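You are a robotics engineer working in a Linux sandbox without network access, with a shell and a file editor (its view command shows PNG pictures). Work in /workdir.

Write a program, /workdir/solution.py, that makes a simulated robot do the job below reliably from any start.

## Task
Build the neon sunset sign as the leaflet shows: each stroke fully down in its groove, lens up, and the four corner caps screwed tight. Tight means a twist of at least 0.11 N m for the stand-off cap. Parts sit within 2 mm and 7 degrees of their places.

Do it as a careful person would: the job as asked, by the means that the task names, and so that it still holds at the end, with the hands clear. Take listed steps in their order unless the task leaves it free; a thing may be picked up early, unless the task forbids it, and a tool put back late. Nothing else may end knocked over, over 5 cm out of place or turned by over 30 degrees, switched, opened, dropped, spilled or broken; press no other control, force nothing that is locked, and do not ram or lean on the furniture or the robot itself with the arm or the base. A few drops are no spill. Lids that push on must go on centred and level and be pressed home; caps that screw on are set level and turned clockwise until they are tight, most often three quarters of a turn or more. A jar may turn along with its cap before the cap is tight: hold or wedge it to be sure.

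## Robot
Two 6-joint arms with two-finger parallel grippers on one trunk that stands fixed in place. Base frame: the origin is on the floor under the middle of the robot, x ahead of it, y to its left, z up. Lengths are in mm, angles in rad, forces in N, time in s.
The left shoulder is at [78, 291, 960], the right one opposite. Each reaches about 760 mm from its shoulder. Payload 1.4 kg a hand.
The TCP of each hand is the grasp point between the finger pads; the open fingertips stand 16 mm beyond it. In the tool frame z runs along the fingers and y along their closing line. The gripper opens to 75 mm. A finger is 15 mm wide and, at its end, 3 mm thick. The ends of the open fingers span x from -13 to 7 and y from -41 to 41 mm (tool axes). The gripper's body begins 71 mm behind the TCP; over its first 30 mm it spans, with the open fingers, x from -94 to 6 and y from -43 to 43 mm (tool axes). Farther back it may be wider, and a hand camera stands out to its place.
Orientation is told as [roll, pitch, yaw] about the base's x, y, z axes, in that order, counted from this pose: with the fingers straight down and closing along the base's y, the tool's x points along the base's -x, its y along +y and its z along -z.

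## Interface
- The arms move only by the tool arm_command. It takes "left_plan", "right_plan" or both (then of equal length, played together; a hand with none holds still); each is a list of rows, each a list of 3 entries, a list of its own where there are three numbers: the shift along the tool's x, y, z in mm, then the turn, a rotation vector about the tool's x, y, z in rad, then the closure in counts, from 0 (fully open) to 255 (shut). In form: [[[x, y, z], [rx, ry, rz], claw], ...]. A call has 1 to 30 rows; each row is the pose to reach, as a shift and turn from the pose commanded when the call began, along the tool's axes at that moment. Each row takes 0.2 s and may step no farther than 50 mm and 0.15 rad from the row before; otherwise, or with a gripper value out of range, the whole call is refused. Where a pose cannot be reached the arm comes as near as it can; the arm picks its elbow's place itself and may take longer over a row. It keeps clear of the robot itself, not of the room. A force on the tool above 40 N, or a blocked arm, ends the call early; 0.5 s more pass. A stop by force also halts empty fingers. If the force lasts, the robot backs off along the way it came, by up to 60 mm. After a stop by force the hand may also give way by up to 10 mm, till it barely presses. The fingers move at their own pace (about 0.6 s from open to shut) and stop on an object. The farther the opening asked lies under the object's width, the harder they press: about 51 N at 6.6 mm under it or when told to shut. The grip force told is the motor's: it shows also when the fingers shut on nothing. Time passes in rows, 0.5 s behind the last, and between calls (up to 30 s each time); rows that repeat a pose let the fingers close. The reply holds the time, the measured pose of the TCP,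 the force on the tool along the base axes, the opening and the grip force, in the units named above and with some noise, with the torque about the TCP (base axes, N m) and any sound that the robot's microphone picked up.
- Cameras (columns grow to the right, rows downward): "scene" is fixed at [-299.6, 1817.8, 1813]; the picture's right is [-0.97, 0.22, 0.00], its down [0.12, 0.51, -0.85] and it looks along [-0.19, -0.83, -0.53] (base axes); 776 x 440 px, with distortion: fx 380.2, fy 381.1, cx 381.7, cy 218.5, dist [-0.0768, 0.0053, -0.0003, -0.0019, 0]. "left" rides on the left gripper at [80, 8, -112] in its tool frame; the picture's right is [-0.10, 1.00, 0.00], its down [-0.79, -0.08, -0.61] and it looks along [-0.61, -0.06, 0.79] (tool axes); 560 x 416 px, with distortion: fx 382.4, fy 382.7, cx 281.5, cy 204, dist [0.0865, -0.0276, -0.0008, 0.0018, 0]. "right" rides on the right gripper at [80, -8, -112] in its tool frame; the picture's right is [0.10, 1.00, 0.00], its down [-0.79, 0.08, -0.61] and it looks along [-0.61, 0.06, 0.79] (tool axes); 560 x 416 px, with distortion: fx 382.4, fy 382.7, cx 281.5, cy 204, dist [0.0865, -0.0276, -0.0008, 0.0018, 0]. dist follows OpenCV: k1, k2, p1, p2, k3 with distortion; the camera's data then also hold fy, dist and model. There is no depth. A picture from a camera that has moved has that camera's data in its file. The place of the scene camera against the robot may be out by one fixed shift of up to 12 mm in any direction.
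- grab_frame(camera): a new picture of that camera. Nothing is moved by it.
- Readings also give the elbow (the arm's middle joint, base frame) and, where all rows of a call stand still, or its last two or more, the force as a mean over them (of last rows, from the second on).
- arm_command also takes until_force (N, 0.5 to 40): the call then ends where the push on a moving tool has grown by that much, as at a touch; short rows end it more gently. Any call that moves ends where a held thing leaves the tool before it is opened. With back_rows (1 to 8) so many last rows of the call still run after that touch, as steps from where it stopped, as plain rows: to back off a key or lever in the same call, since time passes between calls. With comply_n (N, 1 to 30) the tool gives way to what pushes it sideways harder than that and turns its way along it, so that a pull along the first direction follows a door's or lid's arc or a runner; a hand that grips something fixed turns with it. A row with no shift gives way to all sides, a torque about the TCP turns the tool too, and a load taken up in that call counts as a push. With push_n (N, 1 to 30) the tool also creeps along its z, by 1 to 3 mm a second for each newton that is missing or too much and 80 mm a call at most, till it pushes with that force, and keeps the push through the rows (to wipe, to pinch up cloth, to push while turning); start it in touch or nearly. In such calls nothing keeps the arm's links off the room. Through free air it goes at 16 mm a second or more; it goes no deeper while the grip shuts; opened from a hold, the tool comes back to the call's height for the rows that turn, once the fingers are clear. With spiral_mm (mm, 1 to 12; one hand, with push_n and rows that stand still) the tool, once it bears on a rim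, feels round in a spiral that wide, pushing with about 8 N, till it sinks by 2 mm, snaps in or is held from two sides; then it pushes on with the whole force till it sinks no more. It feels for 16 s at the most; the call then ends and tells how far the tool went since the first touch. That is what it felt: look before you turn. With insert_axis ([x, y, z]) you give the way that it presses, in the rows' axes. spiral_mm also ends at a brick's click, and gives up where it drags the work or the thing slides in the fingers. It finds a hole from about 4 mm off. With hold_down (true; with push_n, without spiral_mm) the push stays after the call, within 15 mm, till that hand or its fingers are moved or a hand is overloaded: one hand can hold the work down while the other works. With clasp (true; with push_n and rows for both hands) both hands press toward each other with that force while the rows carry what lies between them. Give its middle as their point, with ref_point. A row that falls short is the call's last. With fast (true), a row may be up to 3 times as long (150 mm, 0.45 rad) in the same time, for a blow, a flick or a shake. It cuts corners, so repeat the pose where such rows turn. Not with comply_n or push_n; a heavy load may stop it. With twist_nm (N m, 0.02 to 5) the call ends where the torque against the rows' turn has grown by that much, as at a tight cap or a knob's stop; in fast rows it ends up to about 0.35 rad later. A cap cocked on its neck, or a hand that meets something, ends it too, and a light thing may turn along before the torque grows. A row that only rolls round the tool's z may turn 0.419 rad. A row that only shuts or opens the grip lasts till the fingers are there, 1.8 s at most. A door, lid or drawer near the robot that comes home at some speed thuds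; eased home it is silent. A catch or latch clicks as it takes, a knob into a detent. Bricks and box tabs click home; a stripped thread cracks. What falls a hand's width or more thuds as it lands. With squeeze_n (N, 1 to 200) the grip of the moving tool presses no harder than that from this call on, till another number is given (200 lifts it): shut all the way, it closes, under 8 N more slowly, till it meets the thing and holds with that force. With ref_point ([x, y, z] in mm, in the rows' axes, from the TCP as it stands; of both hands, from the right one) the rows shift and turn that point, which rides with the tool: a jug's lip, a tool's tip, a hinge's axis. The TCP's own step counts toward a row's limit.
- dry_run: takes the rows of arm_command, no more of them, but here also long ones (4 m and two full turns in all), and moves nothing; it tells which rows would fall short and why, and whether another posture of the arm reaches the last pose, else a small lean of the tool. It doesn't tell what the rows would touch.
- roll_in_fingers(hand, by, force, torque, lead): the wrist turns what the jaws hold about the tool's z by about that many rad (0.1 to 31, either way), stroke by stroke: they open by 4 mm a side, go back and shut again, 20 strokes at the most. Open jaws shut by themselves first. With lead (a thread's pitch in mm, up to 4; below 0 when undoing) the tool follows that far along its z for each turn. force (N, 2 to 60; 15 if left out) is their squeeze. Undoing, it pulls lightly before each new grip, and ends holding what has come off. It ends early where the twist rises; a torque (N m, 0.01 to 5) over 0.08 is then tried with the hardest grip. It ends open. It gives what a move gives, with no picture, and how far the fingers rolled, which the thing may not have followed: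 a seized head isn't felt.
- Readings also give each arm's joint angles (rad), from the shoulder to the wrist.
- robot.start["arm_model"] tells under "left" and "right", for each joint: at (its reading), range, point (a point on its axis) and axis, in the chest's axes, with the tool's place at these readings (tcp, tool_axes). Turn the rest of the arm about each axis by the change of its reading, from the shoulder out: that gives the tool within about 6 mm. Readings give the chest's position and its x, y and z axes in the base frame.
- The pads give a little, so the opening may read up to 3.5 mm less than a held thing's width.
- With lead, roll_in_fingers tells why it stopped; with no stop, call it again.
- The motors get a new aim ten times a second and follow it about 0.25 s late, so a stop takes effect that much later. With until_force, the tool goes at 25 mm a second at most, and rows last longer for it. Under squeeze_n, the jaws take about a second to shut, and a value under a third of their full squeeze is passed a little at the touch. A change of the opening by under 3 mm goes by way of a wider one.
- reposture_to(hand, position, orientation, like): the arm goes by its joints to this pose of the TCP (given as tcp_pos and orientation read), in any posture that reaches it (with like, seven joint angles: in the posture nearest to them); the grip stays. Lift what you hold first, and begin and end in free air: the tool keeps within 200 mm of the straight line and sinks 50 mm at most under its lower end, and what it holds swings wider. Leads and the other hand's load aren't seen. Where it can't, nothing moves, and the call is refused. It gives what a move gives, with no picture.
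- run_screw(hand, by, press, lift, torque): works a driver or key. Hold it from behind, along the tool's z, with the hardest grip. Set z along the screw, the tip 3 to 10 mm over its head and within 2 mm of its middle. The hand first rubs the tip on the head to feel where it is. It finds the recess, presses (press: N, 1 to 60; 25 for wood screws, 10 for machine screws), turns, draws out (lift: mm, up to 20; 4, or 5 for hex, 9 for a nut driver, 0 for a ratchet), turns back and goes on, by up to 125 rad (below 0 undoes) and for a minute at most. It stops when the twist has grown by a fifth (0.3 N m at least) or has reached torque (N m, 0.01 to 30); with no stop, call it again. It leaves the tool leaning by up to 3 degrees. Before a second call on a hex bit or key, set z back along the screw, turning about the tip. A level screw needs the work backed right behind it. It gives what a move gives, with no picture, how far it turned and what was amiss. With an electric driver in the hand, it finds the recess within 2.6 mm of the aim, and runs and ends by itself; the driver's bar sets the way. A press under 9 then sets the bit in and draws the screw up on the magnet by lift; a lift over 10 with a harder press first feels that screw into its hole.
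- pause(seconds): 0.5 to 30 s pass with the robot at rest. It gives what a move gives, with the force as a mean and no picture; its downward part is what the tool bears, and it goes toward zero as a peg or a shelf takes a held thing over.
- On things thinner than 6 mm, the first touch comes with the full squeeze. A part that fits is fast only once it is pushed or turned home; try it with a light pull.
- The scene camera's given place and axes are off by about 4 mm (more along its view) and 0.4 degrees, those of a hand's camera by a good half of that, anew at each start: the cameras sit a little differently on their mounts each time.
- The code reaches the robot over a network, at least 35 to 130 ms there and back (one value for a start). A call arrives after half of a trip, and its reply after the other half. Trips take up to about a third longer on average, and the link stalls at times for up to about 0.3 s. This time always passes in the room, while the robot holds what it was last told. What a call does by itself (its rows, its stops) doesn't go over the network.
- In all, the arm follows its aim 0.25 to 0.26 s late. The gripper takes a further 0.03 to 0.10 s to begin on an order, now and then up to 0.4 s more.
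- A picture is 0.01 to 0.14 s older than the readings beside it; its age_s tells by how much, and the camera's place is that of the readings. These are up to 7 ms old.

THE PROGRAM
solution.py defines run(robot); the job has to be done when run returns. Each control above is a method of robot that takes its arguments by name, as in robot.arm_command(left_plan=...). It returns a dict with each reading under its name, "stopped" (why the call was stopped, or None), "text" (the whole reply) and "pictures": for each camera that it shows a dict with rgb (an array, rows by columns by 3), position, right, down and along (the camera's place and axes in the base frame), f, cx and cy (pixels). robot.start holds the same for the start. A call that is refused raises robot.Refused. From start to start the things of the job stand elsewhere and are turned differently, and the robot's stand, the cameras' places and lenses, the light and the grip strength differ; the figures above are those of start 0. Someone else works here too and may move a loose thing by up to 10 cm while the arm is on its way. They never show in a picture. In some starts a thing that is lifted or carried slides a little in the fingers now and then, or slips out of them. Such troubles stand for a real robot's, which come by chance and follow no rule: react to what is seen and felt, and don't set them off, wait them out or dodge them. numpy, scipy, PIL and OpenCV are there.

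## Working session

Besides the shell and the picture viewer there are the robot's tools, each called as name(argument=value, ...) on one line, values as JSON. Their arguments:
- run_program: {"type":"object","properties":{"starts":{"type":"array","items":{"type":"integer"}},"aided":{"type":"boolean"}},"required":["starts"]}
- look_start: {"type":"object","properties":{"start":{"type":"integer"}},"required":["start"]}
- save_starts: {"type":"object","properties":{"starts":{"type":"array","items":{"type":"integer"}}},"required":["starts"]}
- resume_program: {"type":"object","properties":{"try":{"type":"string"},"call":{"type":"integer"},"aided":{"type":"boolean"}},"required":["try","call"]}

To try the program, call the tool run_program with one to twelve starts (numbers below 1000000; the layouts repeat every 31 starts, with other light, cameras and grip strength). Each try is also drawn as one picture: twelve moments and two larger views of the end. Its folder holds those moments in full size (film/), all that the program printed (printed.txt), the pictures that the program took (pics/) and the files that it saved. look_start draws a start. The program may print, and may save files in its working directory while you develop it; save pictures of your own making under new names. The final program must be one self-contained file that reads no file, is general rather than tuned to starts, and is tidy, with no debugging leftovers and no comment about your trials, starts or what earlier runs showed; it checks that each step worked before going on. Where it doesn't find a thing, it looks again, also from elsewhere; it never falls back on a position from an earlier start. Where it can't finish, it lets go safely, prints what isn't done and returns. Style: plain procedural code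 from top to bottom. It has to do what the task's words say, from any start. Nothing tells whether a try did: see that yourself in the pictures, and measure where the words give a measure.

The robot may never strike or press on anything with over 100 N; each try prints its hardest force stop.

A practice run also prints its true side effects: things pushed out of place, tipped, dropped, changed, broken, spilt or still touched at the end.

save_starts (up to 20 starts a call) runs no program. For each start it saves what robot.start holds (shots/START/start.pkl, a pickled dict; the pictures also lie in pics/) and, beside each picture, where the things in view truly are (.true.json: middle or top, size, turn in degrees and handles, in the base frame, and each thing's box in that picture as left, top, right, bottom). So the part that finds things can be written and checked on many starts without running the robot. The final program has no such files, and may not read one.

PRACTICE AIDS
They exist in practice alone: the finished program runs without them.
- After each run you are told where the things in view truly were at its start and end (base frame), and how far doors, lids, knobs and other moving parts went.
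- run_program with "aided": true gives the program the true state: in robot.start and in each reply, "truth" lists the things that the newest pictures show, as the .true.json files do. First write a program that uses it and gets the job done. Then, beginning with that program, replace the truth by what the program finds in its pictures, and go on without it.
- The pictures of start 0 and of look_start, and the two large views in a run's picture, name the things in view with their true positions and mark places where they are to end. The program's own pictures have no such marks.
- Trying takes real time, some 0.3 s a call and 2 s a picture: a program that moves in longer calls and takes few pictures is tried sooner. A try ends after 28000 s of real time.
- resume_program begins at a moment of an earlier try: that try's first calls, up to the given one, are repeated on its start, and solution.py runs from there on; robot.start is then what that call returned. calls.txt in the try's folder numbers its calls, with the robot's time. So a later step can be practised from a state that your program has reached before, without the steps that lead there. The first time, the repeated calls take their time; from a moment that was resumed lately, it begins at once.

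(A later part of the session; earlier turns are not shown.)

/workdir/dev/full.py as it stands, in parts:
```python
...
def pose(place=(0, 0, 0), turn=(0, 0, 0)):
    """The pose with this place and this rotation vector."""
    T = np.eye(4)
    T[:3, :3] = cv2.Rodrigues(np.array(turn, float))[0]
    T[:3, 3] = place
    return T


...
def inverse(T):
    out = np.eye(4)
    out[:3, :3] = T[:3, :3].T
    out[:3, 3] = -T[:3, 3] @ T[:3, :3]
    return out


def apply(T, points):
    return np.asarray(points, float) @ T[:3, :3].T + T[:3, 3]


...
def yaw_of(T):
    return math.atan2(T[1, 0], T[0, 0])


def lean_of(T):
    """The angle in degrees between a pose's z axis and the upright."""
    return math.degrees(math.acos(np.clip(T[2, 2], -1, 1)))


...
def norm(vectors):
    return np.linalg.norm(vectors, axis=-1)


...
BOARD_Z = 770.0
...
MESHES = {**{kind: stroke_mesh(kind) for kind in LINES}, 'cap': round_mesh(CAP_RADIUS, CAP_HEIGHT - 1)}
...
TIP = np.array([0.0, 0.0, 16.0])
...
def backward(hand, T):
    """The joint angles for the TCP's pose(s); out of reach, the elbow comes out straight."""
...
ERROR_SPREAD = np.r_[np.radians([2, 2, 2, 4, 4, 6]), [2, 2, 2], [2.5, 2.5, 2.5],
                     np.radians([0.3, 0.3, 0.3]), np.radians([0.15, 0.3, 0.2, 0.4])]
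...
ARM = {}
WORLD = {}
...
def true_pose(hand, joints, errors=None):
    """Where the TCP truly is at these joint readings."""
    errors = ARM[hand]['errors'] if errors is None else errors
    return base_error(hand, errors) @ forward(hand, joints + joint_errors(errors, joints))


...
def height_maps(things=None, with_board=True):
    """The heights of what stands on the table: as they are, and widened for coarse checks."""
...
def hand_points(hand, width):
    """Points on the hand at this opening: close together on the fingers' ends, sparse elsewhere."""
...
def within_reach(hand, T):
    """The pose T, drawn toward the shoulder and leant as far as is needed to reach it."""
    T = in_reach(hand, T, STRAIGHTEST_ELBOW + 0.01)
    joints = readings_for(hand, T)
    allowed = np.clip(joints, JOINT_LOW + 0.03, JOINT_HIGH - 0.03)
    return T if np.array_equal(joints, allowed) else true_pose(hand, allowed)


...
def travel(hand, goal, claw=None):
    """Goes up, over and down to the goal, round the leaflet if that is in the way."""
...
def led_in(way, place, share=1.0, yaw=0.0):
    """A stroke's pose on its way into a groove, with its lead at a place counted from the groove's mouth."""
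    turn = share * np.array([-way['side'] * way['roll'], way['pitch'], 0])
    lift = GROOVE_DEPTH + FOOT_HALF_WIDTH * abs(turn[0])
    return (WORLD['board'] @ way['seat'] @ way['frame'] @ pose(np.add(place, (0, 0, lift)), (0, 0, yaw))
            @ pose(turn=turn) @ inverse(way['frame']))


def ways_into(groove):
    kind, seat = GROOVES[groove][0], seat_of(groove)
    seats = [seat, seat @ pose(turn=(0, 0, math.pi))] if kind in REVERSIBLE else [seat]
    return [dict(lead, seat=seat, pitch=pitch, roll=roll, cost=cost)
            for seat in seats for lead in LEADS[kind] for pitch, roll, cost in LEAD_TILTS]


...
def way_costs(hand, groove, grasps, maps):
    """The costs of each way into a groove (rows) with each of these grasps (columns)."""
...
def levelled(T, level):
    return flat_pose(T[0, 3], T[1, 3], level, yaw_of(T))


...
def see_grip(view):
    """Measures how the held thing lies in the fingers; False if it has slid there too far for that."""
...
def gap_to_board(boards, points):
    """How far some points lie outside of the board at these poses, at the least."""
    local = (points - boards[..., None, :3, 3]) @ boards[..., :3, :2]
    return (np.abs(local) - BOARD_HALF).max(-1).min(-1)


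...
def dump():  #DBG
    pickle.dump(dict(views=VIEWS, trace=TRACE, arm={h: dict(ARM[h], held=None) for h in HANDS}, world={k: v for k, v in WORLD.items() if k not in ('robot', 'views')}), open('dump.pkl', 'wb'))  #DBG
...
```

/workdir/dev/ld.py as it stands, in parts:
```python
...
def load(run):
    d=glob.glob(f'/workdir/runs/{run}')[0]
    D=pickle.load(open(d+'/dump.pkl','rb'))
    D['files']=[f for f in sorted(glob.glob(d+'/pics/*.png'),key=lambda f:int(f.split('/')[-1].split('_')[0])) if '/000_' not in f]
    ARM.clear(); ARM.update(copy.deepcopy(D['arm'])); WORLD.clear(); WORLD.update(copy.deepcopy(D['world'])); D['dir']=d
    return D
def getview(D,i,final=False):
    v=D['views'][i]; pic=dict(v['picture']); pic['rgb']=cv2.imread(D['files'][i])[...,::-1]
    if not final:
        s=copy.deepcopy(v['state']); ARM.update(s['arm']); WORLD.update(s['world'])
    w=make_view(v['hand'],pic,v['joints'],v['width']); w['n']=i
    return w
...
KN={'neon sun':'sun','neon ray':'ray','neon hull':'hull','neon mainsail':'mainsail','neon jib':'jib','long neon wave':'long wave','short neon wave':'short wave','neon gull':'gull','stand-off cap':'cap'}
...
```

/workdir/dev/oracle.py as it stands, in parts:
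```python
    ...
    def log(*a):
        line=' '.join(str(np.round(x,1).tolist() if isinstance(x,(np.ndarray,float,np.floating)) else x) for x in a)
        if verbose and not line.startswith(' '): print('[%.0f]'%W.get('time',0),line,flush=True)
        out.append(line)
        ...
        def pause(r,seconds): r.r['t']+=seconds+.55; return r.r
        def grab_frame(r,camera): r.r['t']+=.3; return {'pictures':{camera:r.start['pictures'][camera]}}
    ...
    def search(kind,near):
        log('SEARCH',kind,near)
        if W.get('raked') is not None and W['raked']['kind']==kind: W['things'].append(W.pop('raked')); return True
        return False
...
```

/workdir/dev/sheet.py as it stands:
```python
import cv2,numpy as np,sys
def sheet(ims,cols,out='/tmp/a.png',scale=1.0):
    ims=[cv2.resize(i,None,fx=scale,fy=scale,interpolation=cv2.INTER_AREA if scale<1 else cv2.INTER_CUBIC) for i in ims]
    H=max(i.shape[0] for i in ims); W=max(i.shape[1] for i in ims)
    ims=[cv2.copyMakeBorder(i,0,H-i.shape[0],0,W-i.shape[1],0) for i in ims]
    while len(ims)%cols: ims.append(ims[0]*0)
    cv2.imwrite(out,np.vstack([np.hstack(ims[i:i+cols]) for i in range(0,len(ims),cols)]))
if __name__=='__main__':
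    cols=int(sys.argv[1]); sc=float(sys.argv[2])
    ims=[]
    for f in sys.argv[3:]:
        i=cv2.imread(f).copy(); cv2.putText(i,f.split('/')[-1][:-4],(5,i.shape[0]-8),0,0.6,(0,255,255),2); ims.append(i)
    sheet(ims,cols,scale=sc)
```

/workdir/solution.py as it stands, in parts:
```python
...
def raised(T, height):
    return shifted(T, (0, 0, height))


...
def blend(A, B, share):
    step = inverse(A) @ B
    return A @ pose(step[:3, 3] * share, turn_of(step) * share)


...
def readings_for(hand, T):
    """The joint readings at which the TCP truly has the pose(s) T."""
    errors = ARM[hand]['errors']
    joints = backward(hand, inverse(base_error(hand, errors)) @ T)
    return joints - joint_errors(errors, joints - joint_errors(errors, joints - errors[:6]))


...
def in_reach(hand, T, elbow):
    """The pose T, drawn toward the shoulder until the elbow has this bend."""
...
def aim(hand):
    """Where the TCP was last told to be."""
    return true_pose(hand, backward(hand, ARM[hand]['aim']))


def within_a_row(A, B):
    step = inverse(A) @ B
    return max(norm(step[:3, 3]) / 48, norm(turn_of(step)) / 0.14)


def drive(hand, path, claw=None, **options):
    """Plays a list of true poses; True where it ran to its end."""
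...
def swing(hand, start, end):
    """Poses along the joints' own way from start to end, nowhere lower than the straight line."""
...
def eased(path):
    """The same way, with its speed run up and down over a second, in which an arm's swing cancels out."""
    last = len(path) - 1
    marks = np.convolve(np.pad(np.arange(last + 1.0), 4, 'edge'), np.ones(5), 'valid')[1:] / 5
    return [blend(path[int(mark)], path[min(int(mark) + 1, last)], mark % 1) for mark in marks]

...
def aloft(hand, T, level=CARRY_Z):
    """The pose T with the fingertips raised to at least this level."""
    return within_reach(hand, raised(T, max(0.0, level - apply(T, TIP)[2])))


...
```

```bash
cd /workdir/dev; cat > t.py <<'E'
from ld import *
D=load('030_start57')
for i in range(176,188):
    v=D['views'][i]
    b=[t for t in (v['truth'] or []) if 'board' in t['name']]
    print(i,v['hand'],v['state']['world']['time'],[(t['centre'],t.get('yaw'),t.get('tilt')) for t in b], v['state']['world']['board'][:3,3].round(), round(math.degrees(yaw_of(v['state']['world']['board']))))
ims=[cv2.imread(D['dir']+'/film/'+f) for f in ('03_906s.png','04_1389s.png')]
print(ims[0].shape)
sheet(ims,2,scale=1.0)
E
python3 t.py
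```

```text
176 right 1218.2 [([434.0, -62.0, 760.0], -88.0, 0)] [444. -78. 770.] -90
177 right 1239.8 [([434.0, -62.0, 760.0], -88.0, 0)] [445. -76. 771.] -90
178 right 1244.9 [([434.0, -62.0, 760.0], -88.0, 0)] [444. -76. 771.] -90
179 left 1258.3 [([434.0, -62.0, 760.0], -88.0, 0)] [446. -76. 771.] -90
180 left 1265.8 [([434.0, -62.0, 760.0], -88.0, 0)] [446. -76. 771.] -90
181 left 1281.5 [([434.0, -62.0, 760.0], -88.0, 0)] [446. -76. 771.] -90
182 left 1289.2 [([449.0, -231.0, 26.0], -103.0, 178)] [446. -76. 770.] -90
183 left 1294.6 [([449.0, -231.0, 26.0], -103.0, 178)] [446. -76. 770.] -90
184 left 1299.9 [([449.0, -231.0, 26.0], -103.0, 178)] [446. -76. 770.] -90
185 right 1309.2 [([449.0, -231.0, 26.0], -103.0, 178)] [446. -76. 770.] -90
186 left 1319.8 [([449.0, -231.0, 26.0], -103.0, 178)] [446. -76. 770.] -90
187 left 1325.7 [([449.0, -231.0, 26.0], -103.0, 178)] [446. -76. 770.] -90
(400, 640, 3)
```

View /tmp/a.png

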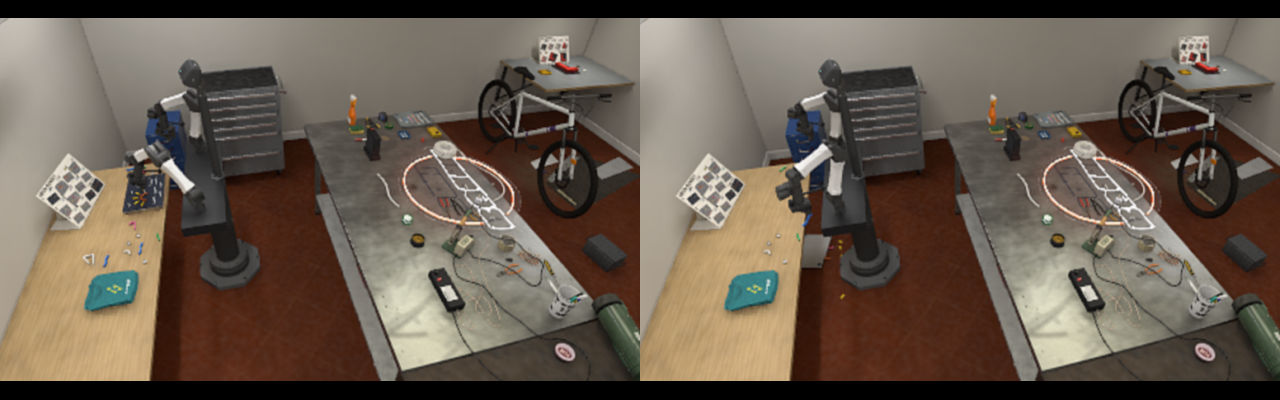

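```bash
cd /workdir/dev; cat t2.py | head -50; cat > t.py <<'E'
from ld import *
D=load('030_start57')
W=dict(WORLD)
v=getview(D,181)
hand='left'
for k in ('table','unseen','fixtures'): WORLD[k]=W[k]
class R:
    class Refused(Exception): pass
    def arm_command(s,**k):
        plans.append(k['left_plan']); raise StopIteration
plans=[]
WORLD['robot']=R()
groove=11
see_grip(v)
ways, costs = ways_into(groove), way_costs(hand, groove, [ARM[hand]['held']['grasp']], height_maps())[:, 0]
way=ways[np.argmin(costs)]
WORLD['board']=levelled(WORLD['board'],BOARD_Z)
A=ARM[hand]['aim'].copy()
try: travel(hand, within_reach(hand, led_in(way,(-3,0,12)) @ inverse(ARM[hand]['held']['grip'])))
except StopIteration: pass
print(len(plans[0]))
held=ARM[hand]['held']
for i,(s,r,c) in enumerate(plans[0]):
    q=backward(hand,A@pose(s,r)); T=true_pose(hand,q)
    P=apply(T@held['grip'],MESHES[held['kind']].reshape(-1,3)); H=apply(T,np.vstack(hand_points(hand,8)))
    print(i,q.round(2),apply(T,TIP).round(),'wave low',P[:,2].min().round(),'hand low',H[:,2].min().round(),'gap',gap_to_board(WORLD['board'],P).round())
pickle.dump(plans[0],open('/tmp/plan765.pkl','wb'))
E
python3 t.py
```

```text
from ld import *
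def span(hand,T):
    s, axes = SIDE[hand], T[..., :3, :3] @ FINGERS_DOWN
    wrist = T[..., :3, 3] + T[..., :3, :3] @ WRIST_IN_TOOL - SHOULDER[hand]
    heading = np.arctan2(wrist[..., 1], wrist[..., 0])
    cos, sin = np.cos(heading)[..., None], np.sin(heading)[..., None]
    ahead = cos * axes[..., 0, :] + sin * axes[..., 1, :]
    pitch = np.arctan2(ahead[..., 2], axes[..., 2, 2])
    out = np.hypot(wrist[..., 0], wrist[..., 1]) - SHOULDER_REACH + WRIST_DROP * np.sin(pitch)
    up = wrist[..., 2] + WRIST_DROP * np.cos(pitch)
    return np.hypot(out, up)
R=[]
for run in sorted(glob.glob('/workdir/runs/02[789]_*')):
    try: D=pickle.load(open(run+'/dump.pkl','rb'))
    except: continue
    ARM.update(D['arm']); d={}
    for h in HANDS:
        T0=tool_pose((290,300*SIDE[h],970),0,0); d[h]=(true_pose(h,backward(h,T0))-T0)[:3,3]
    prev=None
    for tag,r,aims in D['trace']:
        for h in HANDS:
            if prev is not None and not np.allclose(prev[h],aims[h]) and tag=='drive':
                qa=backward(h,aims[h]); Ta=true_pose(h,qa); qp=backward(h,prev[h])
                if qa[2]<1.2:
                    T=pose(r[h+'_tcp_pos']); T[:3,:3]=Rotation.from_euler('xyz',r[h+'_orientation']).as_matrix()@FINGERS_DOWN
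                    R.append((qa[2],span(h,shifted(Ta,-d[h])),'force' in (r['stopped'] or ''),norm(T[:3,3]-aims[h][:3,3]),norm(r[h+'_force']),qp[2],span(h,shifted(true_pose(h,qp),-d[h])),int(run.split('start')[1]),r['t']))
        prev=aims
R=np.array(R,float); print(len(R))
E=(0.3,0.45,0.55,0.65,0.8,1.0,1.2); S=(400,480,495,502,508,512,516,520,550)
for lo,hi in zip(S,S[1:]):
    print(lo,end='\t')
    for a,b in zip(E,E[1:]):
        s=(R[:,0]>=a)&(R[:,0]<b)&(R[:,1]>=lo)&(R[:,1]<hi)
        print('%3d/%-2d F%-3.0f'%(s.sum(),R[s,2].sum(),np.percentile(R[s,4],80)) if s.any() else '     -     ',end=' ')
    print()
print(R[R[:,2]>0][:,[0,1,5,6,7,8]].round(2))
  grip ([-0.2, -0.0, -0.0], 0.51, 0.96) ([-0.7, -0.0, -0.1], 0.58, 0.83)
  shown 0.78 None 
24
0 [-0.19  1.26  0.58  1.09  1.98  0.9 ] [625. 425. 783.] wave low 773.0 hand low 780.0 gap 321.0
1 [-0.19  1.27  0.43  1.23  1.98  0.9 ] [624. 425. 816.] wave low 807.0 hand low 813.0 gap 321.0
2 [-0.18  1.26  0.45  1.22  1.97  0.89] [625. 419. 816.] wave low 806.0 hand low 813.0 gap 315.0
3 [-0.17  1.25  0.47  1.2   1.95  0.85] [627. 407. 816.] wave low 806.0 hand low 813.0 gap 303.0
4 [-0.14  1.24  0.49  1.19  1.93  0.81] [630. 390. 816.] wave low 805.0 hand low 813.0 gap 286.0
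5 [-0.1   1.22  0.52  1.16  1.9   0.74] [632. 366. 816.] wave low 804.0 hand low 813.0 gap 262.0
6 [-0.06  1.2   0.56  1.13  1.86  0.67] [633. 336. 815.] wave low 803.0 hand low 813.0 gap 233.0
7 [-0.02  1.18  0.61  1.1   1.83  0.59] [633. 307. 815.] wave low 802.0 hand low 813.0 gap 205.0
8 [0.03 1.16 0.65 1.06 1.79 0.51] [632. 278. 815.] wave low 801.0 hand low 813.0 gap 177.0
9 [0.07 1.13 0.7  1.03 1.75 0.43] [629. 249. 815.] wave low 800.0 hand low 813.0 gap 149.0
10 [0.12 1.11 0.74 0.99 1.72 0.35] [624. 221. 815.] wave low 800.0 hand low 812.0 gap 122.0
11 [0.16 1.09 0.79 0.96 1.68 0.27] [618. 193. 815.] wave low 800.0 hand low 812.0 gap 95.0
12 [0.2  1.06 0.84 0.92 1.64 0.19] [611. 165. 815.] wave low 800.0 hand low 812.0 gap 68.0
13 [0.25 1.04 0.88 0.89 1.6  0.12] [602. 139. 815.] wave low 800.0 hand low 812.0 gap 40.0
14 [0.29 1.02 0.93 0.85 1.57 0.04] [592. 112. 815.] wave low 801.0 hand low 812.0 gap 17.0
15 [ 0.34  1.    0.98  0.82  1.53 -0.04] [581.  87. 815.] wave low 802.0 hand low 812.0 gap 3.0
16 [ 0.38  0.97  1.02  0.78  1.49 -0.12] [568.  61. 815.] wave low 803.0 hand low 812.0 gap -9.0
17 [ 0.43  0.95  1.07  0.74  1.46 -0.2 ] [554.  37. 815.] wave low 805.0 hand low 812.0 gap -22.0
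18 [ 0.47  0.93  1.12  0.71  1.42 -0.28] [539.  13. 815.] wave low 805.0 hand low 812.0 gap -36.0
19 [ 0.51  0.9   1.16  0.67  1.38 -0.36] [523. -10. 815.] wave low 805.0 hand low 812.0 gap -52.0
20 [ 0.56  0.88  1.21  0.63  1.35 -0.43] [506. -33. 815.] wave low 805.0 hand low 812.0 gap -68.0
21 [ 0.6   0.86  1.26  0.6   1.31 -0.51] [487. -54. 815.] wave low 805.0 hand low 811.0 gap -86.0
22 [ 0.65  0.84  1.31  0.56  1.27 -0.59] [467. -75. 815.] wave low 805.0 hand low 811.0 gap -105.0
23 [ 0.69  0.82  1.36  0.52  1.23 -0.67] [446. -94. 815.] wave low 805.0 hand low 811.0 gap -120.0
```

```bash
cd /workdir/dev; cp ../solution.py /tmp/solution_v10_debug.py; cat > mkx.py <<'E'
import pickle,sys
plan=pickle.load(open('/tmp/plan765.pkl','rb'))
N=int(sys.argv[1])
open('/workdir/solution.py','w').write(f'''
PLAN={plan[:N]!r}
def tell(tag,r):
    print(tag,r['t'],r['left_tcp_pos'],r['left_force'],r['left_joint angles'],[l for l in r['text'].split('\\n') if 'heard' in l])
    for t in r.get('truth') or []:
        if 'board' in t['name'] or 'long' in t['name']: print('   ',t['name'],t['centre'],t.get('yaw'),t.get('tilt'))
def run(robot):
    tell('start',robot.start)
    tell('move',robot.arm_command(left_plan=PLAN))
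    tell('left',robot.grab_frame(camera='left'))
    tell('scene',robot.grab_frame(camera='scene'))
    tell('pause',robot.pause(seconds=3))
    tell('scene',robot.grab_frame(camera='scene'))
''')
E
python3 mkx.py 24
```

```text
(no output)
```

resume_program(try="030_start57", call=764, aided=true)

```text
start 57: the program crashed; ended at 1287 s after 2 calls; force stops 0; side effects: sunset sun on the floor; sunset ray on the floor; sunset ray on the floor; sunset ray on the floor; sunset ray on the floor; sunset hull on the floor; picture: runs/031_start57/film.png
truly, at the start (base frame, mm): grooved backboard middle [529.0, 55.0, 760.0], turned -89.0 degrees; neon sun middle [773.0, 262.0, 748.0], turned -26.0 degrees; neon ray middle [591.0, 272.0, 748.0], turned 6.0 degrees; neon ray middle [323.0, -293.0, 748.0], turned 40.0 degrees; neon ray middle [685.0, 130.0, 748.0], turned 127.0 degrees; neon hull middle [666.0, -193.0, 748.0], turned -97.0 degrees; neon mainsail middle [680.0, 455.0, 748.0], turned 11.0 degrees; neon jib middle [591.0, -262.0, 748.0], turned 70.0 degrees; long neon wave middle [408.0, 425.0, 748.0], turned -100.0 degrees; long neon wave middle [351.0, -216.0, 748.0], turned 93.0 degrees; long neon wave middle [584.0, 479.0, 748.0], turned 81.0 degrees; short neon wave middle [563.0, -202.0, 748.0], turned 167.0 degrees; short neon wave middle [318.0, 355.0, 748.0], turned 105.0 degrees; neon gull middle [437.0, -215.0, 748.0], turned -7.0 degrees; neon gull middle [361.0, -59.0, 748.0], turned -81.0 degrees; stand-off cap middle [480.0, 370.0, 747.0], turned -76.0 degrees
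truly, at the end (base frame, mm): grooved backboard middle [301.0, -233.0, 742.0], turned -98.0 degrees; neon sun middle [306.0, -167.0, 757.0], turned -97.0 degrees; neon ray middle [348.0, -131.0, 768.0], turned -151.0 degrees; neon ray middle [317.0, -100.0, 760.0], turned -115.0 degrees; neon ray middle [337.0, -214.0, 765.0], turned -45.0 degrees; neon ray middle [356.0, -174.0, 770.0], turned 172.0 degrees; neon ray middle [300.0, -235.0, 755.0], turned 100.0 degrees; neon hull middle [262.0, -321.0, 746.0], turned -98.0 degrees; neon mainsail middle [323.0, -358.0, 761.0], turned -97.0 degrees; neon jib middle [325.0, -296.0, 762.0], turned -97.0 degrees; long neon wave middle [236.0, -224.0, 739.0], turned -98.0 degrees; long neon wave middle [447.0, -84.0, 793.0], turned -61.0 degrees; short neon wave middle [486.0, -351.0, 748.0], turned -137.0 degrees; short neon wave middle [318.0, 355.0, 748.0], turned 105.0 degrees; neon gull middle [314.0, -417.0, 748.0], turned -8.0 degrees; neon gull middle [474.0, 438.0, 748.0], turned -36.0 degrees
start 1281.6 [589.4, 439.0, 758.6] [-3.3, -0.4, 0.3] [-0.195, 1.281, 0.0, 0.674, 0.976, 1.976, 0.895] []
    grooved backboard [434.0, -62.0, 760.0] -88.0 0
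    long neon wave [366.0, 35.0, 774.0] 92.0 0
    long neon wave [370.0, -64.0, 774.0] -87.0 0
    long neon wave [583.0, 479.0, 748.0] 82.0 1
move 1287.0 [447.3, -40.4, 809.8] [0.6, -0.3, -1.3] [0.679, 0.822, 0.0, 1.377, 0.515, 1.281, -0.665] []
    grooved backboard [311.0, -231.0, 744.0] -100.0 14
    long neon wave [263.0, -122.0, 746.0] 80.0 14
    long neon wave [246.0, -220.0, 742.0] -100.0 14
    long neon wave [452.0, -80.0, 793.0] -60.0 9
Traceback (most recent call last):
  File "solution.py", line 10, in run
    tell('left',robot.grab_frame(camera='left'))
    ~~~~^^^^^^^^^^^^^^^^^^^^^^^^^^^^^^^^^^^^^^^^
  File "solution.py", line 4, in tell
    print(tag,r['t'],r['left_tcp_pos'],r['left_force'],r['left_joint angles'],[l for l in r['text'].split('\n') if 'heard' in l])
              ~^^^^^
KeyError: 't'
```

```bash
cd /workdir/dev; cat > t.py <<'E'
from ld import *
D=load('030_start57')
v=getview(D,181)
held=ARM['left']['held']
T=true_pose('left',np.array([0.679, 0.822, 1.377, 0.515, 1.281, -0.665]))
P=apply(T@held['grip'],MESHES['long wave'].reshape(-1,3))
print(apply(T,TIP),apply(T@held['grip'],[0,0,7.5]),lean_of(T@held['grip']),P[:,2].min())
print((D['arm']['left']['errors']/ERROR_SPREAD).round(1))
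print((D['arm']['right']['errors']/ERROR_SPREAD).round(1))
# held thing z error for all runs
for run in sorted(glob.glob('/workdir/runs/030_*')):
    D=pickle.load(open(run+'/dump.pkl','rb')); out={'left':[],'right':[]}
    for i,v in enumerate(D['views']):
        s=v['state']; h=v['hand']; held=s['arm'][h]['held']
        if not held or not v['truth']: continue
        ARM.update(s['arm'])
        T=true_pose(h,v['joints'])@held['grip']
        c=apply(T,[0,0,7.5])
        if c[2]<765: continue
        ts=[t for t in v['truth'] if KN.get(t['name'])==held['kind'] and t['centre'][2]>776]
        if not ts: continue
        t=max(ts,key=lambda t:t['centre'][2])
        if norm(np.array(t['centre'])-c)<70: out[h].append(round(t['centre'][2]-c[2]))
    print(run[-7:],{h:(min(o),int(np.median(o)),max(o)) for h,o in out.items() if o})
E
python3 t.py; grep -E "  board " ../runs/030_start57/log.txt | head -60 | cut -c1-100 | awk 'NR%3==0'
```

```text
[451.92876683 -79.26315275 805.83959916] [ 467.02099934 -105.85311434  807.49876492] 8.946517574720014 795.2701147353637
[ 1.4  0.4  0.  -1.7 -0.  -0.2 -0.4  1.6  2.   0.1  0.8  0.2 -0.5  0.3  0.   0.3 -0.5 -0.1  0.3]
[-1.5  0.8 -0.1  0.  -0.5  0.5  0.4 -1.6 -0.4 -0.4  0.   0.9 -1.   0.2  0.2 -0.7  0.1  0.2 -1.6]
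start37 {'left': (0, 1, 2), 'right': (0, 0, 2)}
start41 {'left': (0, 1, 1), 'right': (-1, 0, 2)}
start43 {'left': (0, 1, 2), 'right': (-1, 0, 3)}
start51 {'left': (-1, 0, 1), 'right': (-1, 0, 1)}
start52 {'left': (0, 1, 2), 'right': (0, 1, 3)}
start53 {'left': (-1, 1, 2), 'right': (0, 1, 3)}
start55 {'left': (0, 1, 2), 'right': (0, 1, 4)}
start56 {'left': (-1, 0, 1), 'right': (0, 1, 2)}
start57 {'left': (-7, -1, 2), 'right': (-6, 0, 3)}
start58 {'left': (-1, 1, 2), 'right': (-1, 0, 1)}
start60 {'left': (1, 1, 2), 'right': (-1, 0, 1)}
start61 {'left': (0, 0, 2), 'right': (-1, 1, 4)}
[640 c386 v105]   board [-0.51, 0.14, -0.64] [-0.02, 0.05, 0.02] 414 0.9
[696 c417 v111]   board [0.71, 1.77, -0.45] [0.0, 0.04, 0.23] 376 0.94
[770 c462 v120]   board [-2.02, 0.9, 0.09] [0.08, 0.09, -0.02] 246 0.94
[829 c493 v126]   board [-0.25, 0.61, 0.11] [0.02, 0.02, 0.08] 294 0.88
[951 c568 v143]   board [-2.7, 2.45, 0.03] [0.1, -0.05, -0.02] 352 0.91
[1105 c664 v160]   board [1.8, -0.34, -0.12] [0.16, 0.04, 0.13] 187 0.97
[1165 c696 v169]   board [0.38, 1.33, 0.01] [0.08, -0.18, -0.15] 329 0.89
[1240 c736 v177]   board [-0.37, -0.29, 0.33] [0.07, 0.2, -0.16] 453 0.88
[9060 c4573 v1308]   board [-2.09, 2.37, 0.58] [0.04, 0.05, -0.23] 6 0.02
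```

```bash
cd /workdir/dev; cat > mkx.py <<'E'
import pickle,sys
plan=pickle.load(open('/tmp/plan765.pkl','rb'))
N=int(sys.argv[1])
open('/workdir/solution.py','w').write(f'''
PLAN={plan[:N]!r}
def tell(tag,r):
    print(tag,r.get('t'),r.get('left_tcp_pos'),r.get('left_force'),r.get('left_joint angles'))
    for t in r.get('truth') or []:
        if 'board' in t['name'] or 'long' in t['name'] and t['centre'][2]>776: print('   ',t['name'],t['centre'],t.get('yaw'),t.get('tilt'),t.get('foot_top_z'))
def run(robot):
    tell('move',robot.arm_command(left_plan=PLAN))
    tell('left',robot.grab_frame(camera='left'))
    for i in range(4):
        tell('pause',robot.pause(seconds=0.5))
        tell('left',robot.grab_frame(camera='left'))
''')
E
python3 mkx.py 12
```

```text
(no output)
```

resume_program(try="030_start57", call=764, aided=true)

```text
start 57: the program ran to its end; ended at 1289 s after 10 calls; force stops 0; side effects: sunset swell is still touched; picture: runs/032_start57/film.png
truly, at the start (base frame, mm): grooved backboard middle [529.0, 55.0, 760.0], turned -89.0 degrees; neon sun middle [773.0, 262.0, 748.0], turned -26.0 degrees; neon ray middle [591.0, 272.0, 748.0], turned 6.0 degrees; neon ray middle [323.0, -293.0, 748.0], turned 40.0 degrees; neon ray middle [685.0, 130.0, 748.0], turned 127.0 degrees; neon hull middle [666.0, -193.0, 748.0], turned -97.0 degrees; neon mainsail middle [680.0, 455.0, 748.0], turned 11.0 degrees; neon jib middle [591.0, -262.0, 748.0], turned 70.0 degrees; long neon wave middle [408.0, 425.0, 748.0], turned -100.0 degrees; long neon wave middle [351.0, -216.0, 748.0], turned 93.0 degrees; long neon wave middle [584.0, 479.0, 748.0], turned 81.0 degrees; short neon wave middle [563.0, -202.0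, 748.0], turned 167.0 degrees; short neon wave middle [318.0, 355.0, 748.0], turned 105.0 degrees; neon gull middle [437.0, -215.0, 748.0], turned -7.0 degrees; neon gull middle [361.0, -59.0, 748.0], turned -81.0 degrees; stand-off cap middle [480.0, 370.0, 747.0], turned -76.0 degrees
truly, at the end (base frame, mm): grooved backboard middle [434.0, -62.0, 760.0], turned -88.0 degrees; neon sun middle [431.0, 4.0, 774.0], turned -88.0 degrees; neon hull middle [413.0, -155.0, 774.0], turned -88.0 degrees; neon mainsail middle [482.0, -181.0, 774.0], turned -88.0 degrees; neon jib middle [473.0, -119.0, 774.0], turned -88.0 degrees; long neon wave middle [366.0, 35.0, 774.0], turned 92.0 degrees; long neon wave middle [619.0, 234.0, 808.0], turned 24.0 degrees; short neon wave middle [318.0, 355.0, 748.0], turned 105.0 degrees; neon gull middle [341.0, -381.0, 748.0], turned -38.0 degrees; neon gull middle [474.0, 438.0, 748.0], turned -36.0 degrees; stand-off cap middle [480.0, 370.0, 747.0], turned -76.0 degrees; stand-off cap middle [409.0, -283.0, 747.0], turned -102.0 degrees; stand-off cap middle [374.0, 529.0, 747.0], turned -89.0 degrees; leaflet middle [846.0, -41.0, 873.0], turned -99.0 degrees
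move 1284.6 [595.6, 219.1, 829.8] [-10.8, 1.8, -1.1] [0.162, 1.08, 0.0, 0.782, 0.953, 1.686, 0.278]
    grooved backboard [434.0, -62.0, 760.0] -88.0 0 [740.0, 780.0]
    long neon wave [595.0, 238.0, 786.0] 24.0 7 [773.0, 799.0]
left None None None None
    grooved backboard [434.0, -62.0, 760.0] -88.0 0 [740.0, 780.0]
    long neon wave [595.0, 238.0, 784.0] 24.0 8 [771.0, 798.0]
pause 1285.7 [590.8, 220.8, 821.9] [-6.5, 1.2, -1.8] [0.162, 1.089, 0.0, 0.792, 0.956, 1.686, 0.278]
    grooved backboard [434.0, -62.0, 760.0] -88.0 0 [740.0, 780.0]
    long neon wave [618.0, 234.0, 808.0] 24.0 4 [797.0, 818.0]
left None None None None
    grooved backboard [434.0, -62.0, 760.0] -88.0 0 [740.0, 780.0]
    long neon wave [618.0, 234.0, 808.0] 24.0 4 [797.0, 818.0]
pause 1286.8 [591.0, 220.7, 822.0] [-7.8, 2.0, -1.2] [0.162, 1.089, 0.0, 0.792, 0.956, 1.686, 0.278]
    grooved backboard [434.0, -62.0, 760.0] -88.0 0 [740.0, 780.0]
    long neon wave [618.0, 234.0, 808.0] 24.0 4 [797.0, 818.0]
left None None None None
    grooved backboard [434.0, -62.0, 760.0] -88.0 0 [740.0, 780.0]
    long neon wave [618.0, 234.0, 808.0] 24.0 4 [797.0, 818.0]
pause 1287.9 [591.1, 220.7, 822.1] [-6.4, 1.9, -1.0] [0.162, 1.089, 0.0, 0.792, 0.958, 1.686, 0.278]
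    grooved backboard [434.0, -62.0, 760.0] -88.0 0 [740.0, 780.0]
    long neon wave [618.0, 234.0, 808.0] 24.0 4 [798.0, 818.0]
left None None None None
    grooved backboard [434.0, -62.0, 760.0] -88.0 0 [740.0, 780.0]
    long neon wave [618.0, 234.0, 808.0] 24.0 4 [798.0, 818.0]
pause 1289.0 [591.2, 220.7, 822.3] [-7.4, 1.2, -1.8] [0.162, 1.089, 0.0, 0.791, 0.958, 1.686, 0.278]
    grooved backboard [434.0, -62.0, 760.0] -88.0 0 [740.0, 780.0]
    long neon wave [619.0, 234.0, 808.0] 24.0 4 [798.0, 819.0]
left None None None None
    grooved backboard [434.0, -62.0, 760.0] -88.0 0 [740.0, 780.0]
    long neon wave [619.0, 234.0, 808.0] 24.0 4 [798.0, 819.0]
```

```bash
cd /workdir/dev; cat > mkx.py <<'E'
from ld import *
D=load('030_start57'); W=dict(WORLD); v=getview(D,181); hand='left'
for k in ('table','unseen','fixtures'): WORLD[k]=W[k]
class R:
    class Refused(Exception): pass
    def arm_command(s,**k):
        steps.append(('move',k['left_plan'])); return {'stopped':None,'text':'','t':0}
lib.take_readings=lambda r:None; lib.trace=lambda *a:None
WORLD['robot']=R(); steps=[]
groove=11
ways, costs = ways_into(groove), way_costs(hand, groove, [ARM[hand]['held']['grasp']], height_maps())[:, 0]
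way=ways[np.argmin(costs)]; WORLD['board']=levelled(WORLD['board'],BOARD_Z)
goal=within_reach(hand, led_in(way,(-3,0,12)) @ inverse(ARM[hand]['held']['grip']))
P0=raised(aim(hand),8)
def slow(A,B,n): return eased([blend(A,B,s) for s in np.linspace(0,1,n)])
def rows(path):
    out=[]; last=aim(hand)
    for T in path:
        n=max(1,math.ceil(within_a_row(last,T))); out+=[blend(last,T,(i+1)/n) for i in range(n)]; last=T
    return out
def over(start,end): return [within_reach(hand,T) for T in [start]+swing(hand,start,end)]
end=aloft(hand,goal)
up=aloft(hand,P0); up9=in_reach(hand,up,0.9)
styles={'A':lambda:[up]+eased(over(up,end)),
        'B':lambda:slow(P0,up,5)+eased(over(up,end)),
        'C':lambda:eased([P0,raised(in_reach(hand,raised(P0,25),0.66),0)]+[blend(in_reach(hand,raised(P0,25),0.66),up9,s) for s in (0.33,0.67)]+over(up9,end))}
for name,Ns in (('A',(2,3,5,7,9,12)),('B',(8,11,14,16,18)),('C',(3,6,8,10,12,14))):
    for N in Ns:
        if norm((aim(hand)-P0)[:3,3])>20: drive(hand,slow(aim(hand),up9,8)); drive(hand,slow(aim(hand),P0,8))
        else: drive(hand,[P0])
        steps.append(('wait',None))
        path=rows(styles[name]())[:N]
        P=apply(path[-1]@ARM[hand]['held']['grip'],MESHES['long wave'].reshape(-1,3))
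        drive(hand,path); steps.append(('sample','%s %d elbow %.2f gap %.0f'%(name,N,readings_for(hand,path[-1])[2],gap_to_board(WORLD['board'],P)))); print(steps[-1][1])
open('/workdir/solution.py','w').write('STEPS=%r\n'%steps+'''
def wave(r):
    ts=[t for t in r.get('truth') or [] if 'long' in t['name'] and t['centre'][1]>110]
    return ts[0]['centre'] if ts else [0,0,0]
def run(robot):
    for kind,x in STEPS:
        if kind=='move': r=robot.arm_command(left_plan=x)
        elif kind=='wait': robot.pause(seconds=2)
        else:
            got=[wave(r)]+[wave(robot.dry_run(left_plan=[[[0,0,0],[0,0,0],255]])) for i in range(8)]
            rest=wave(robot.pause(seconds=2.5))
            print(x,'dz',[round(g[2]-rest[2]) for g in got],'rest',rest,r['stopped'] or '')
''')
E
python3 mkx.py
```

```text
A 2 elbow 0.43 gap 321
A 3 elbow 0.45 gap 315
A 5 elbow 0.49 gap 286
A 7 elbow 0.56 gap 233
A 9 elbow 0.65 gap 176
A 12 elbow 0.79 gap 95
B 8 elbow 0.43 gap 321
B 11 elbow 0.49 gap 286
B 14 elbow 0.61 gap 205
B 16 elbow 0.70 gap 149
B 18 elbow 0.79 gap 95
C 3 elbow 0.69 gap 320
C 6 elbow 0.91 gap 315
C 8 elbow 0.95 gap 259
C 10 elbow 1.00 gap 204
C 12 elbow 1.05 gap 151
C 14 elbow 1.10 gap 100
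```

resume_program(try="030_start57", call=764, aided=true)

```text
start 57: the program ran to its end; ended at 1516 s after 220 calls; force stops 0; side effects: sunset swell is still touched; picture: runs/033_start57/film.png
truly, at the start (base frame, mm): grooved backboard middle [529.0, 55.0, 760.0], turned -89.0 degrees; neon sun middle [773.0, 262.0, 748.0], turned -26.0 degrees; neon ray middle [591.0, 272.0, 748.0], turned 6.0 degrees; neon ray middle [323.0, -293.0, 748.0], turned 40.0 degrees; neon ray middle [685.0, 130.0, 748.0], turned 127.0 degrees; neon hull middle [666.0, -193.0, 748.0], turned -97.0 degrees; neon mainsail middle [680.0, 455.0, 748.0], turned 11.0 degrees; neon jib middle [591.0, -262.0, 748.0], turned 70.0 degrees; long neon wave middle [408.0, 425.0, 748.0], turned -100.0 degrees; long neon wave middle [351.0, -216.0, 748.0], turned 93.0 degrees; long neon wave middle [584.0, 479.0, 748.0], turned 81.0 degrees; short neon wave middle [563.0, -202.0, 748.0], turned 167.0 degrees; short neon wave middle [318.0, 355.0, 748.0], turned 105.0 degrees; neon gull middle [437.0, -215.0, 748.0], turned -7.0 degrees; neon gull middle [361.0, -59.0, 748.0], turned -81.0 degrees; stand-off cap middle [480.0, 370.0, 747.0], turned -76.0 degrees
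truly, at the end (base frame, mm): grooved backboard middle [434.0, -62.0, 760.0], turned -88.0 degrees; neon sun middle [431.0, 4.0, 774.0], turned -88.0 degrees; neon hull middle [413.0, -155.0, 774.0], turned -88.0 degrees; neon mainsail middle [482.0, -181.0, 774.0], turned -88.0 degrees; neon jib middle [473.0, -119.0, 774.0], turned -88.0 degrees; long neon wave middle [366.0, 35.0, 774.0], turned 92.0 degrees; long neon wave middle [370.0, -64.0, 774.0], turned -87.0 degrees; long neon wave middle [594.0, 238.0, 809.0], turned 25.0 degrees; short neon wave middle [318.0, 355.0, 748.0], turned 105.0 degrees; neon gull middle [341.0, -381.0, 748.0], turned -38.0 degrees; neon gull middle [477.0, 444.0, 748.0], turned -46.0 degrees; stand-off cap middle [480.0, 370.0, 747.0], turned -76.0 degrees; stand-off cap middle [409.0, -283.0, 747.0], turned -102.0 degrees; stand-off cap middle [374.0, 529.0, 747.0], turned -89.0 degrees; leaflet middle [846.0, -41.0, 873.0], turned -99.0 degrees
A 2 elbow 0.43 gap 321 dz [28, 34, 37, 37, 37, 37, 36, 34, 33] rest [564.0, 475.0, 794.0] 
A 3 elbow 0.45 gap 315 dz [35, 35, 34, 33, 32, 33, 37, 41, 43] rest [562.0, 471.0, 794.0] 
A 5 elbow 0.49 gap 286 dz [20, 20, 20, 21, 22, 22, 21, 21, 20] rest [578.0, 443.0, 803.0] 
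A 7 elbow 0.56 gap 233 dz [0, 0, 0, 0, 0, 0, 0, 0, 0] rest [605.0, 391.0, 811.0] 
A 9 elbow 0.65 gap 176 dz [-15, -15, -15, -15, -15, -15, -14, -12, -10] rest [617.0, 329.0, 811.0] 
A 12 elbow 0.79 gap 95 dz [-33, -33, -33, -33, -33, -32, -31, -29, -27] rest [618.0, 235.0, 806.0] 
B 8 elbow 0.43 gap 321 dz [27, 29, 31, 33, 36, 39, 41, 43, 45] rest [553.0, 470.0, 793.0] 
B 11 elbow 0.49 gap 286 dz [1, 0, -1, -1, -1, -1, -1, -1, -1] rest [584.0, 444.0, 815.0] 
B 14 elbow 0.61 gap 205 dz [-24, -24, -24, -24, -24, -23, -23, -21, -20] rest [614.0, 360.0, 820.0] 
B 16 elbow 0.70 gap 149 dz [-16, -16, -17, -17, -18, -20, -22, -25, -26] rest [619.0, 298.0, 807.0] 
B 18 elbow 0.79 gap 95 dz [-34, -35, -37, -38, -38, -38, -38, -38, -37] rest [619.0, 236.0, 810.0] 
C 3 elbow 0.69 gap 320 dz [-4, -3, -2, -1, -1, -1, -1, -1, -1] rest [579.0, 476.0, 779.0] 
C 6 elbow 0.91 gap 315 dz [-19, -19, -19, -19, -18, -17, -15, -13, -12] rest [560.0, 472.0, 806.0] 
C 8 elbow 0.95 gap 259 dz [-11, -7, -7, -6, -5, -3, -2, -1, 0] rest [573.0, 416.0, 804.0] 
C 10 elbow 1.00 gap 204 dz [-7, -7, -7, -7, -7, -7, -7, -6, -4] rest [588.0, 359.0, 809.0] 
C 12 elbow 1.05 gap 151 dz [-1, -1, -1, -1, -1, 0, 0, 0, 0] rest [594.0, 299.0, 808.0] 
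C 14 elbow 1.10 gap 100 dz [-1, 0, 0, 0, 0, 0, 0, 0, 0] rest [594.0, 238.0, 809.0]
```

```bash
cd /workdir/dev; grep -n "aloft\|within_reach\|CARRY_Z" src/*.py | cut -c1-170; echo; python3 - <<'E'
import glob,re
for f in sorted(glob.glob('/workdir/runs/0[23][0-9]_*/log.txt')):
    if '030_start57' in f or int(f.split('/')[3][:3])<26: continue
    L=open(f).read().split('\n'); bad=[l for l in L if '  locate' in l and (' None' in l or int(re.search(r'locate \((\d+)',l).group(1))<=130)]
    weak=[l for l in L if re.search(r'\]   board \[',l) and (int(l.split()[-2])<30 or float(l.split()[-1])<0.52)]
    if bad or weak: print(f.split('/')[3],len(bad),len(weak),[b[:70] for b in bad[:2]])
E
python3 oracle.py -v 19 2>&1 | grep -n -E "GROOVE|PLAN|ARRANGE|AWAY|RAKE|FAILED|PULL" | head -40 | cut -c1-170
```

```text
src/p4_motion.py:104:    return drive(hand, [within_reach(hand, raised(tool(hand), share * height + 3)) for share in (0, 0.15, 0.4, 0.7, 1)])
src/p5_plan.py:130:CARRY_Z = 816.0
src/p5_plan.py:133:def within_reach(hand, T):
src/p5_plan.py:141:def aloft(hand, T, level=CARRY_Z):
src/p5_plan.py:143:    return within_reach(hand, raised(T, max(0.0, level - apply(T, TIP)[2])))
src/p5_plan.py:157:    start, end = aloft(hand, aim(hand)), aloft(hand, goal)
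src/p5_plan.py:163:        stops = [start] + [within_reach(hand, raised(drawn_in(hand, T, back), lift)) for T in (start, end)
src/p5_plan.py:166:        path = np.array([within_reach(hand, T) for T in path])
src/p7_a_look.py:124:    poses = [(hand, within_reach(hand, mirrored_pose(hand, *np.add(spot, aside)))) for hand in HANDS for spot in SURVEY]
src/p7_b_handle.py:115:    travel(hand, within_reach(hand, raised(thing['pose'] @ hold, 40)), claw_for(opening))
src/p7_b_handle.py:146:        if travel(hand, within_reach(hand, T @ inverse(ARM[hand]['held']['grip']))) or not holding(hand):
src/p7_b_handle.py:261:            settle(hand, within_reach(hand, place @ hold), 3, 2.5, 0.03, 4)
src/p7_c_board.py:15:            travel(hand, within_reach(hand, goal()), claw)

027_start42 0 3 []
027_start43 0 3 []
028_start50 0 10 []
029_start31 0 9 []
029_start32 0 4 []
029_start35 0 3 []
029_start37 0 1 []
029_start38 0 4 []
029_start40 0 6 []
029_start42 0 1 []
029_start44 0 4 []
029_start57 0 4 []
030_start41 0 1 []
030_start43 0 1 []
030_start51 0 4 []
030_start52 0 5 []
030_start53 0 7 []
030_start55 0 3 []
030_start56 0 3 []
030_start58 0 5 []
030_start60 0 1 []
030_start61 0 1 []
2:[0] ARRANGE [528.2, -56.3] -179.0 [498.2, -236.3] 133.0
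3:[0] AWAY jib [559.3, -352.9] [364.0, -392.0]
6:[27] AWAY short wave [415.7, -243.7] [316.0, 136.0]
9:[46] AWAY cap [464.2, -258.8] [316.0, -320.0]
12:[71] AWAY hull [664.9, -383.6] [436.0, 184.0]
15:[97] AWAY gull [356.5, -275.9] [316.0, 208.0]
18:[121] AWAY cap [609.7, -233.4] [436.0, -440.0]
21:[145] AWAY long wave [472.4, -372.8] [316.0, 280.0]
24:[167] PULL 2 right [-38.3, -64.5, 0.0] tilt 41
25:[184] GROOVE 0 sun
26:[184] PLAN sun ('left', 3.4, [603.0, 417.0, 740.0], 'tilt', 22, 'skew', 0, [364.0, -8.0])
29:[213] PLAN sun ('right', 1.9, [361.0, -5.0, 740.0], 'tilt', 8, 'skew', 0, '')
32:[252] GROOVE 1 ray
33:[252] PLAN ray ('right', 2.2, [407.0, -413.0, 740.0], 'tilt', 29, 'skew', 0, '')
36:[283] GROOVE 2 ray
37:[283] PLAN ray ('right', 1.2, [321.0, -413.0, 740.0], 'tilt', 0, 'skew', 0, '')
40:[314] GROOVE 3 ray
41:[314] PLAN ray ('left', 1.3, [425.0, 371.0, 740.0], 'tilt', 0, 'skew', 0, [340.0, 16.0])
44:[338] PLAN ray ('right', 0.9, [338.0, 17.0, 740.0], 'tilt', 8, 'skew', 0, '')
47:[371] GROOVE 4 ray
48:[371] PLAN ray ('left', 1.3, [332.0, 467.0, 740.0], 'tilt', 0, 'skew', 0, [340.0, 16.0])
51:[395] PLAN ray ('right', 0.8, [338.0, 17.0, 740.0], 'tilt', 8, 'skew', 0, '')
54:[428] GROOVE 5 ray
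55:[428] PLAN ray None
56:[428] ARRANGE [498.2, -236.3] 133.0 [418.2, -266.3] 93.0
57:[428] AWAY jib [362.1, -391.5] [340.0, 16.0]
60:[455] AWAY cap [315.8, -319.8] [412.0, 40.0]
63:[477] AWAY cap [432.0, -438.4] [364.0, 88.0]
66:[501] PULL 2 right [-75.0, -2.2, 0.0] tilt 8
67:[518] PLAN ray None
68:[518] FAILED 5
69:[518] GROOVE 6 hull
70:[518] PLAN hull ('right', 3.0, [432.0, 178.0, 740.0], 'tilt', 29, 'skew', 0, '')
73:[552] GROOVE 7 mainsail
74:[552] PLAN mainsail ('left', 3.5, [625.0, 129.0, 740.0], 'tilt', 35, 'skew', 0, [484.0, -8.0])
77:[580] PLAN mainsail ('right', 1.8, [479.0, -5.0, 740.0], 'tilt', 8, 'skew', 0, '')
80:[614] GROOVE 8 jib
81:[614] ARRANGE [418.2, -266.3] 93.0 [418.2, -266.3] 93.0
82:[614] PLAN jib ('right', 1.3, [338.0, 14.0, 740.0], 'tilt', 8, 'skew', 0, '')
85:[640] GROOVE 9 long wave
```

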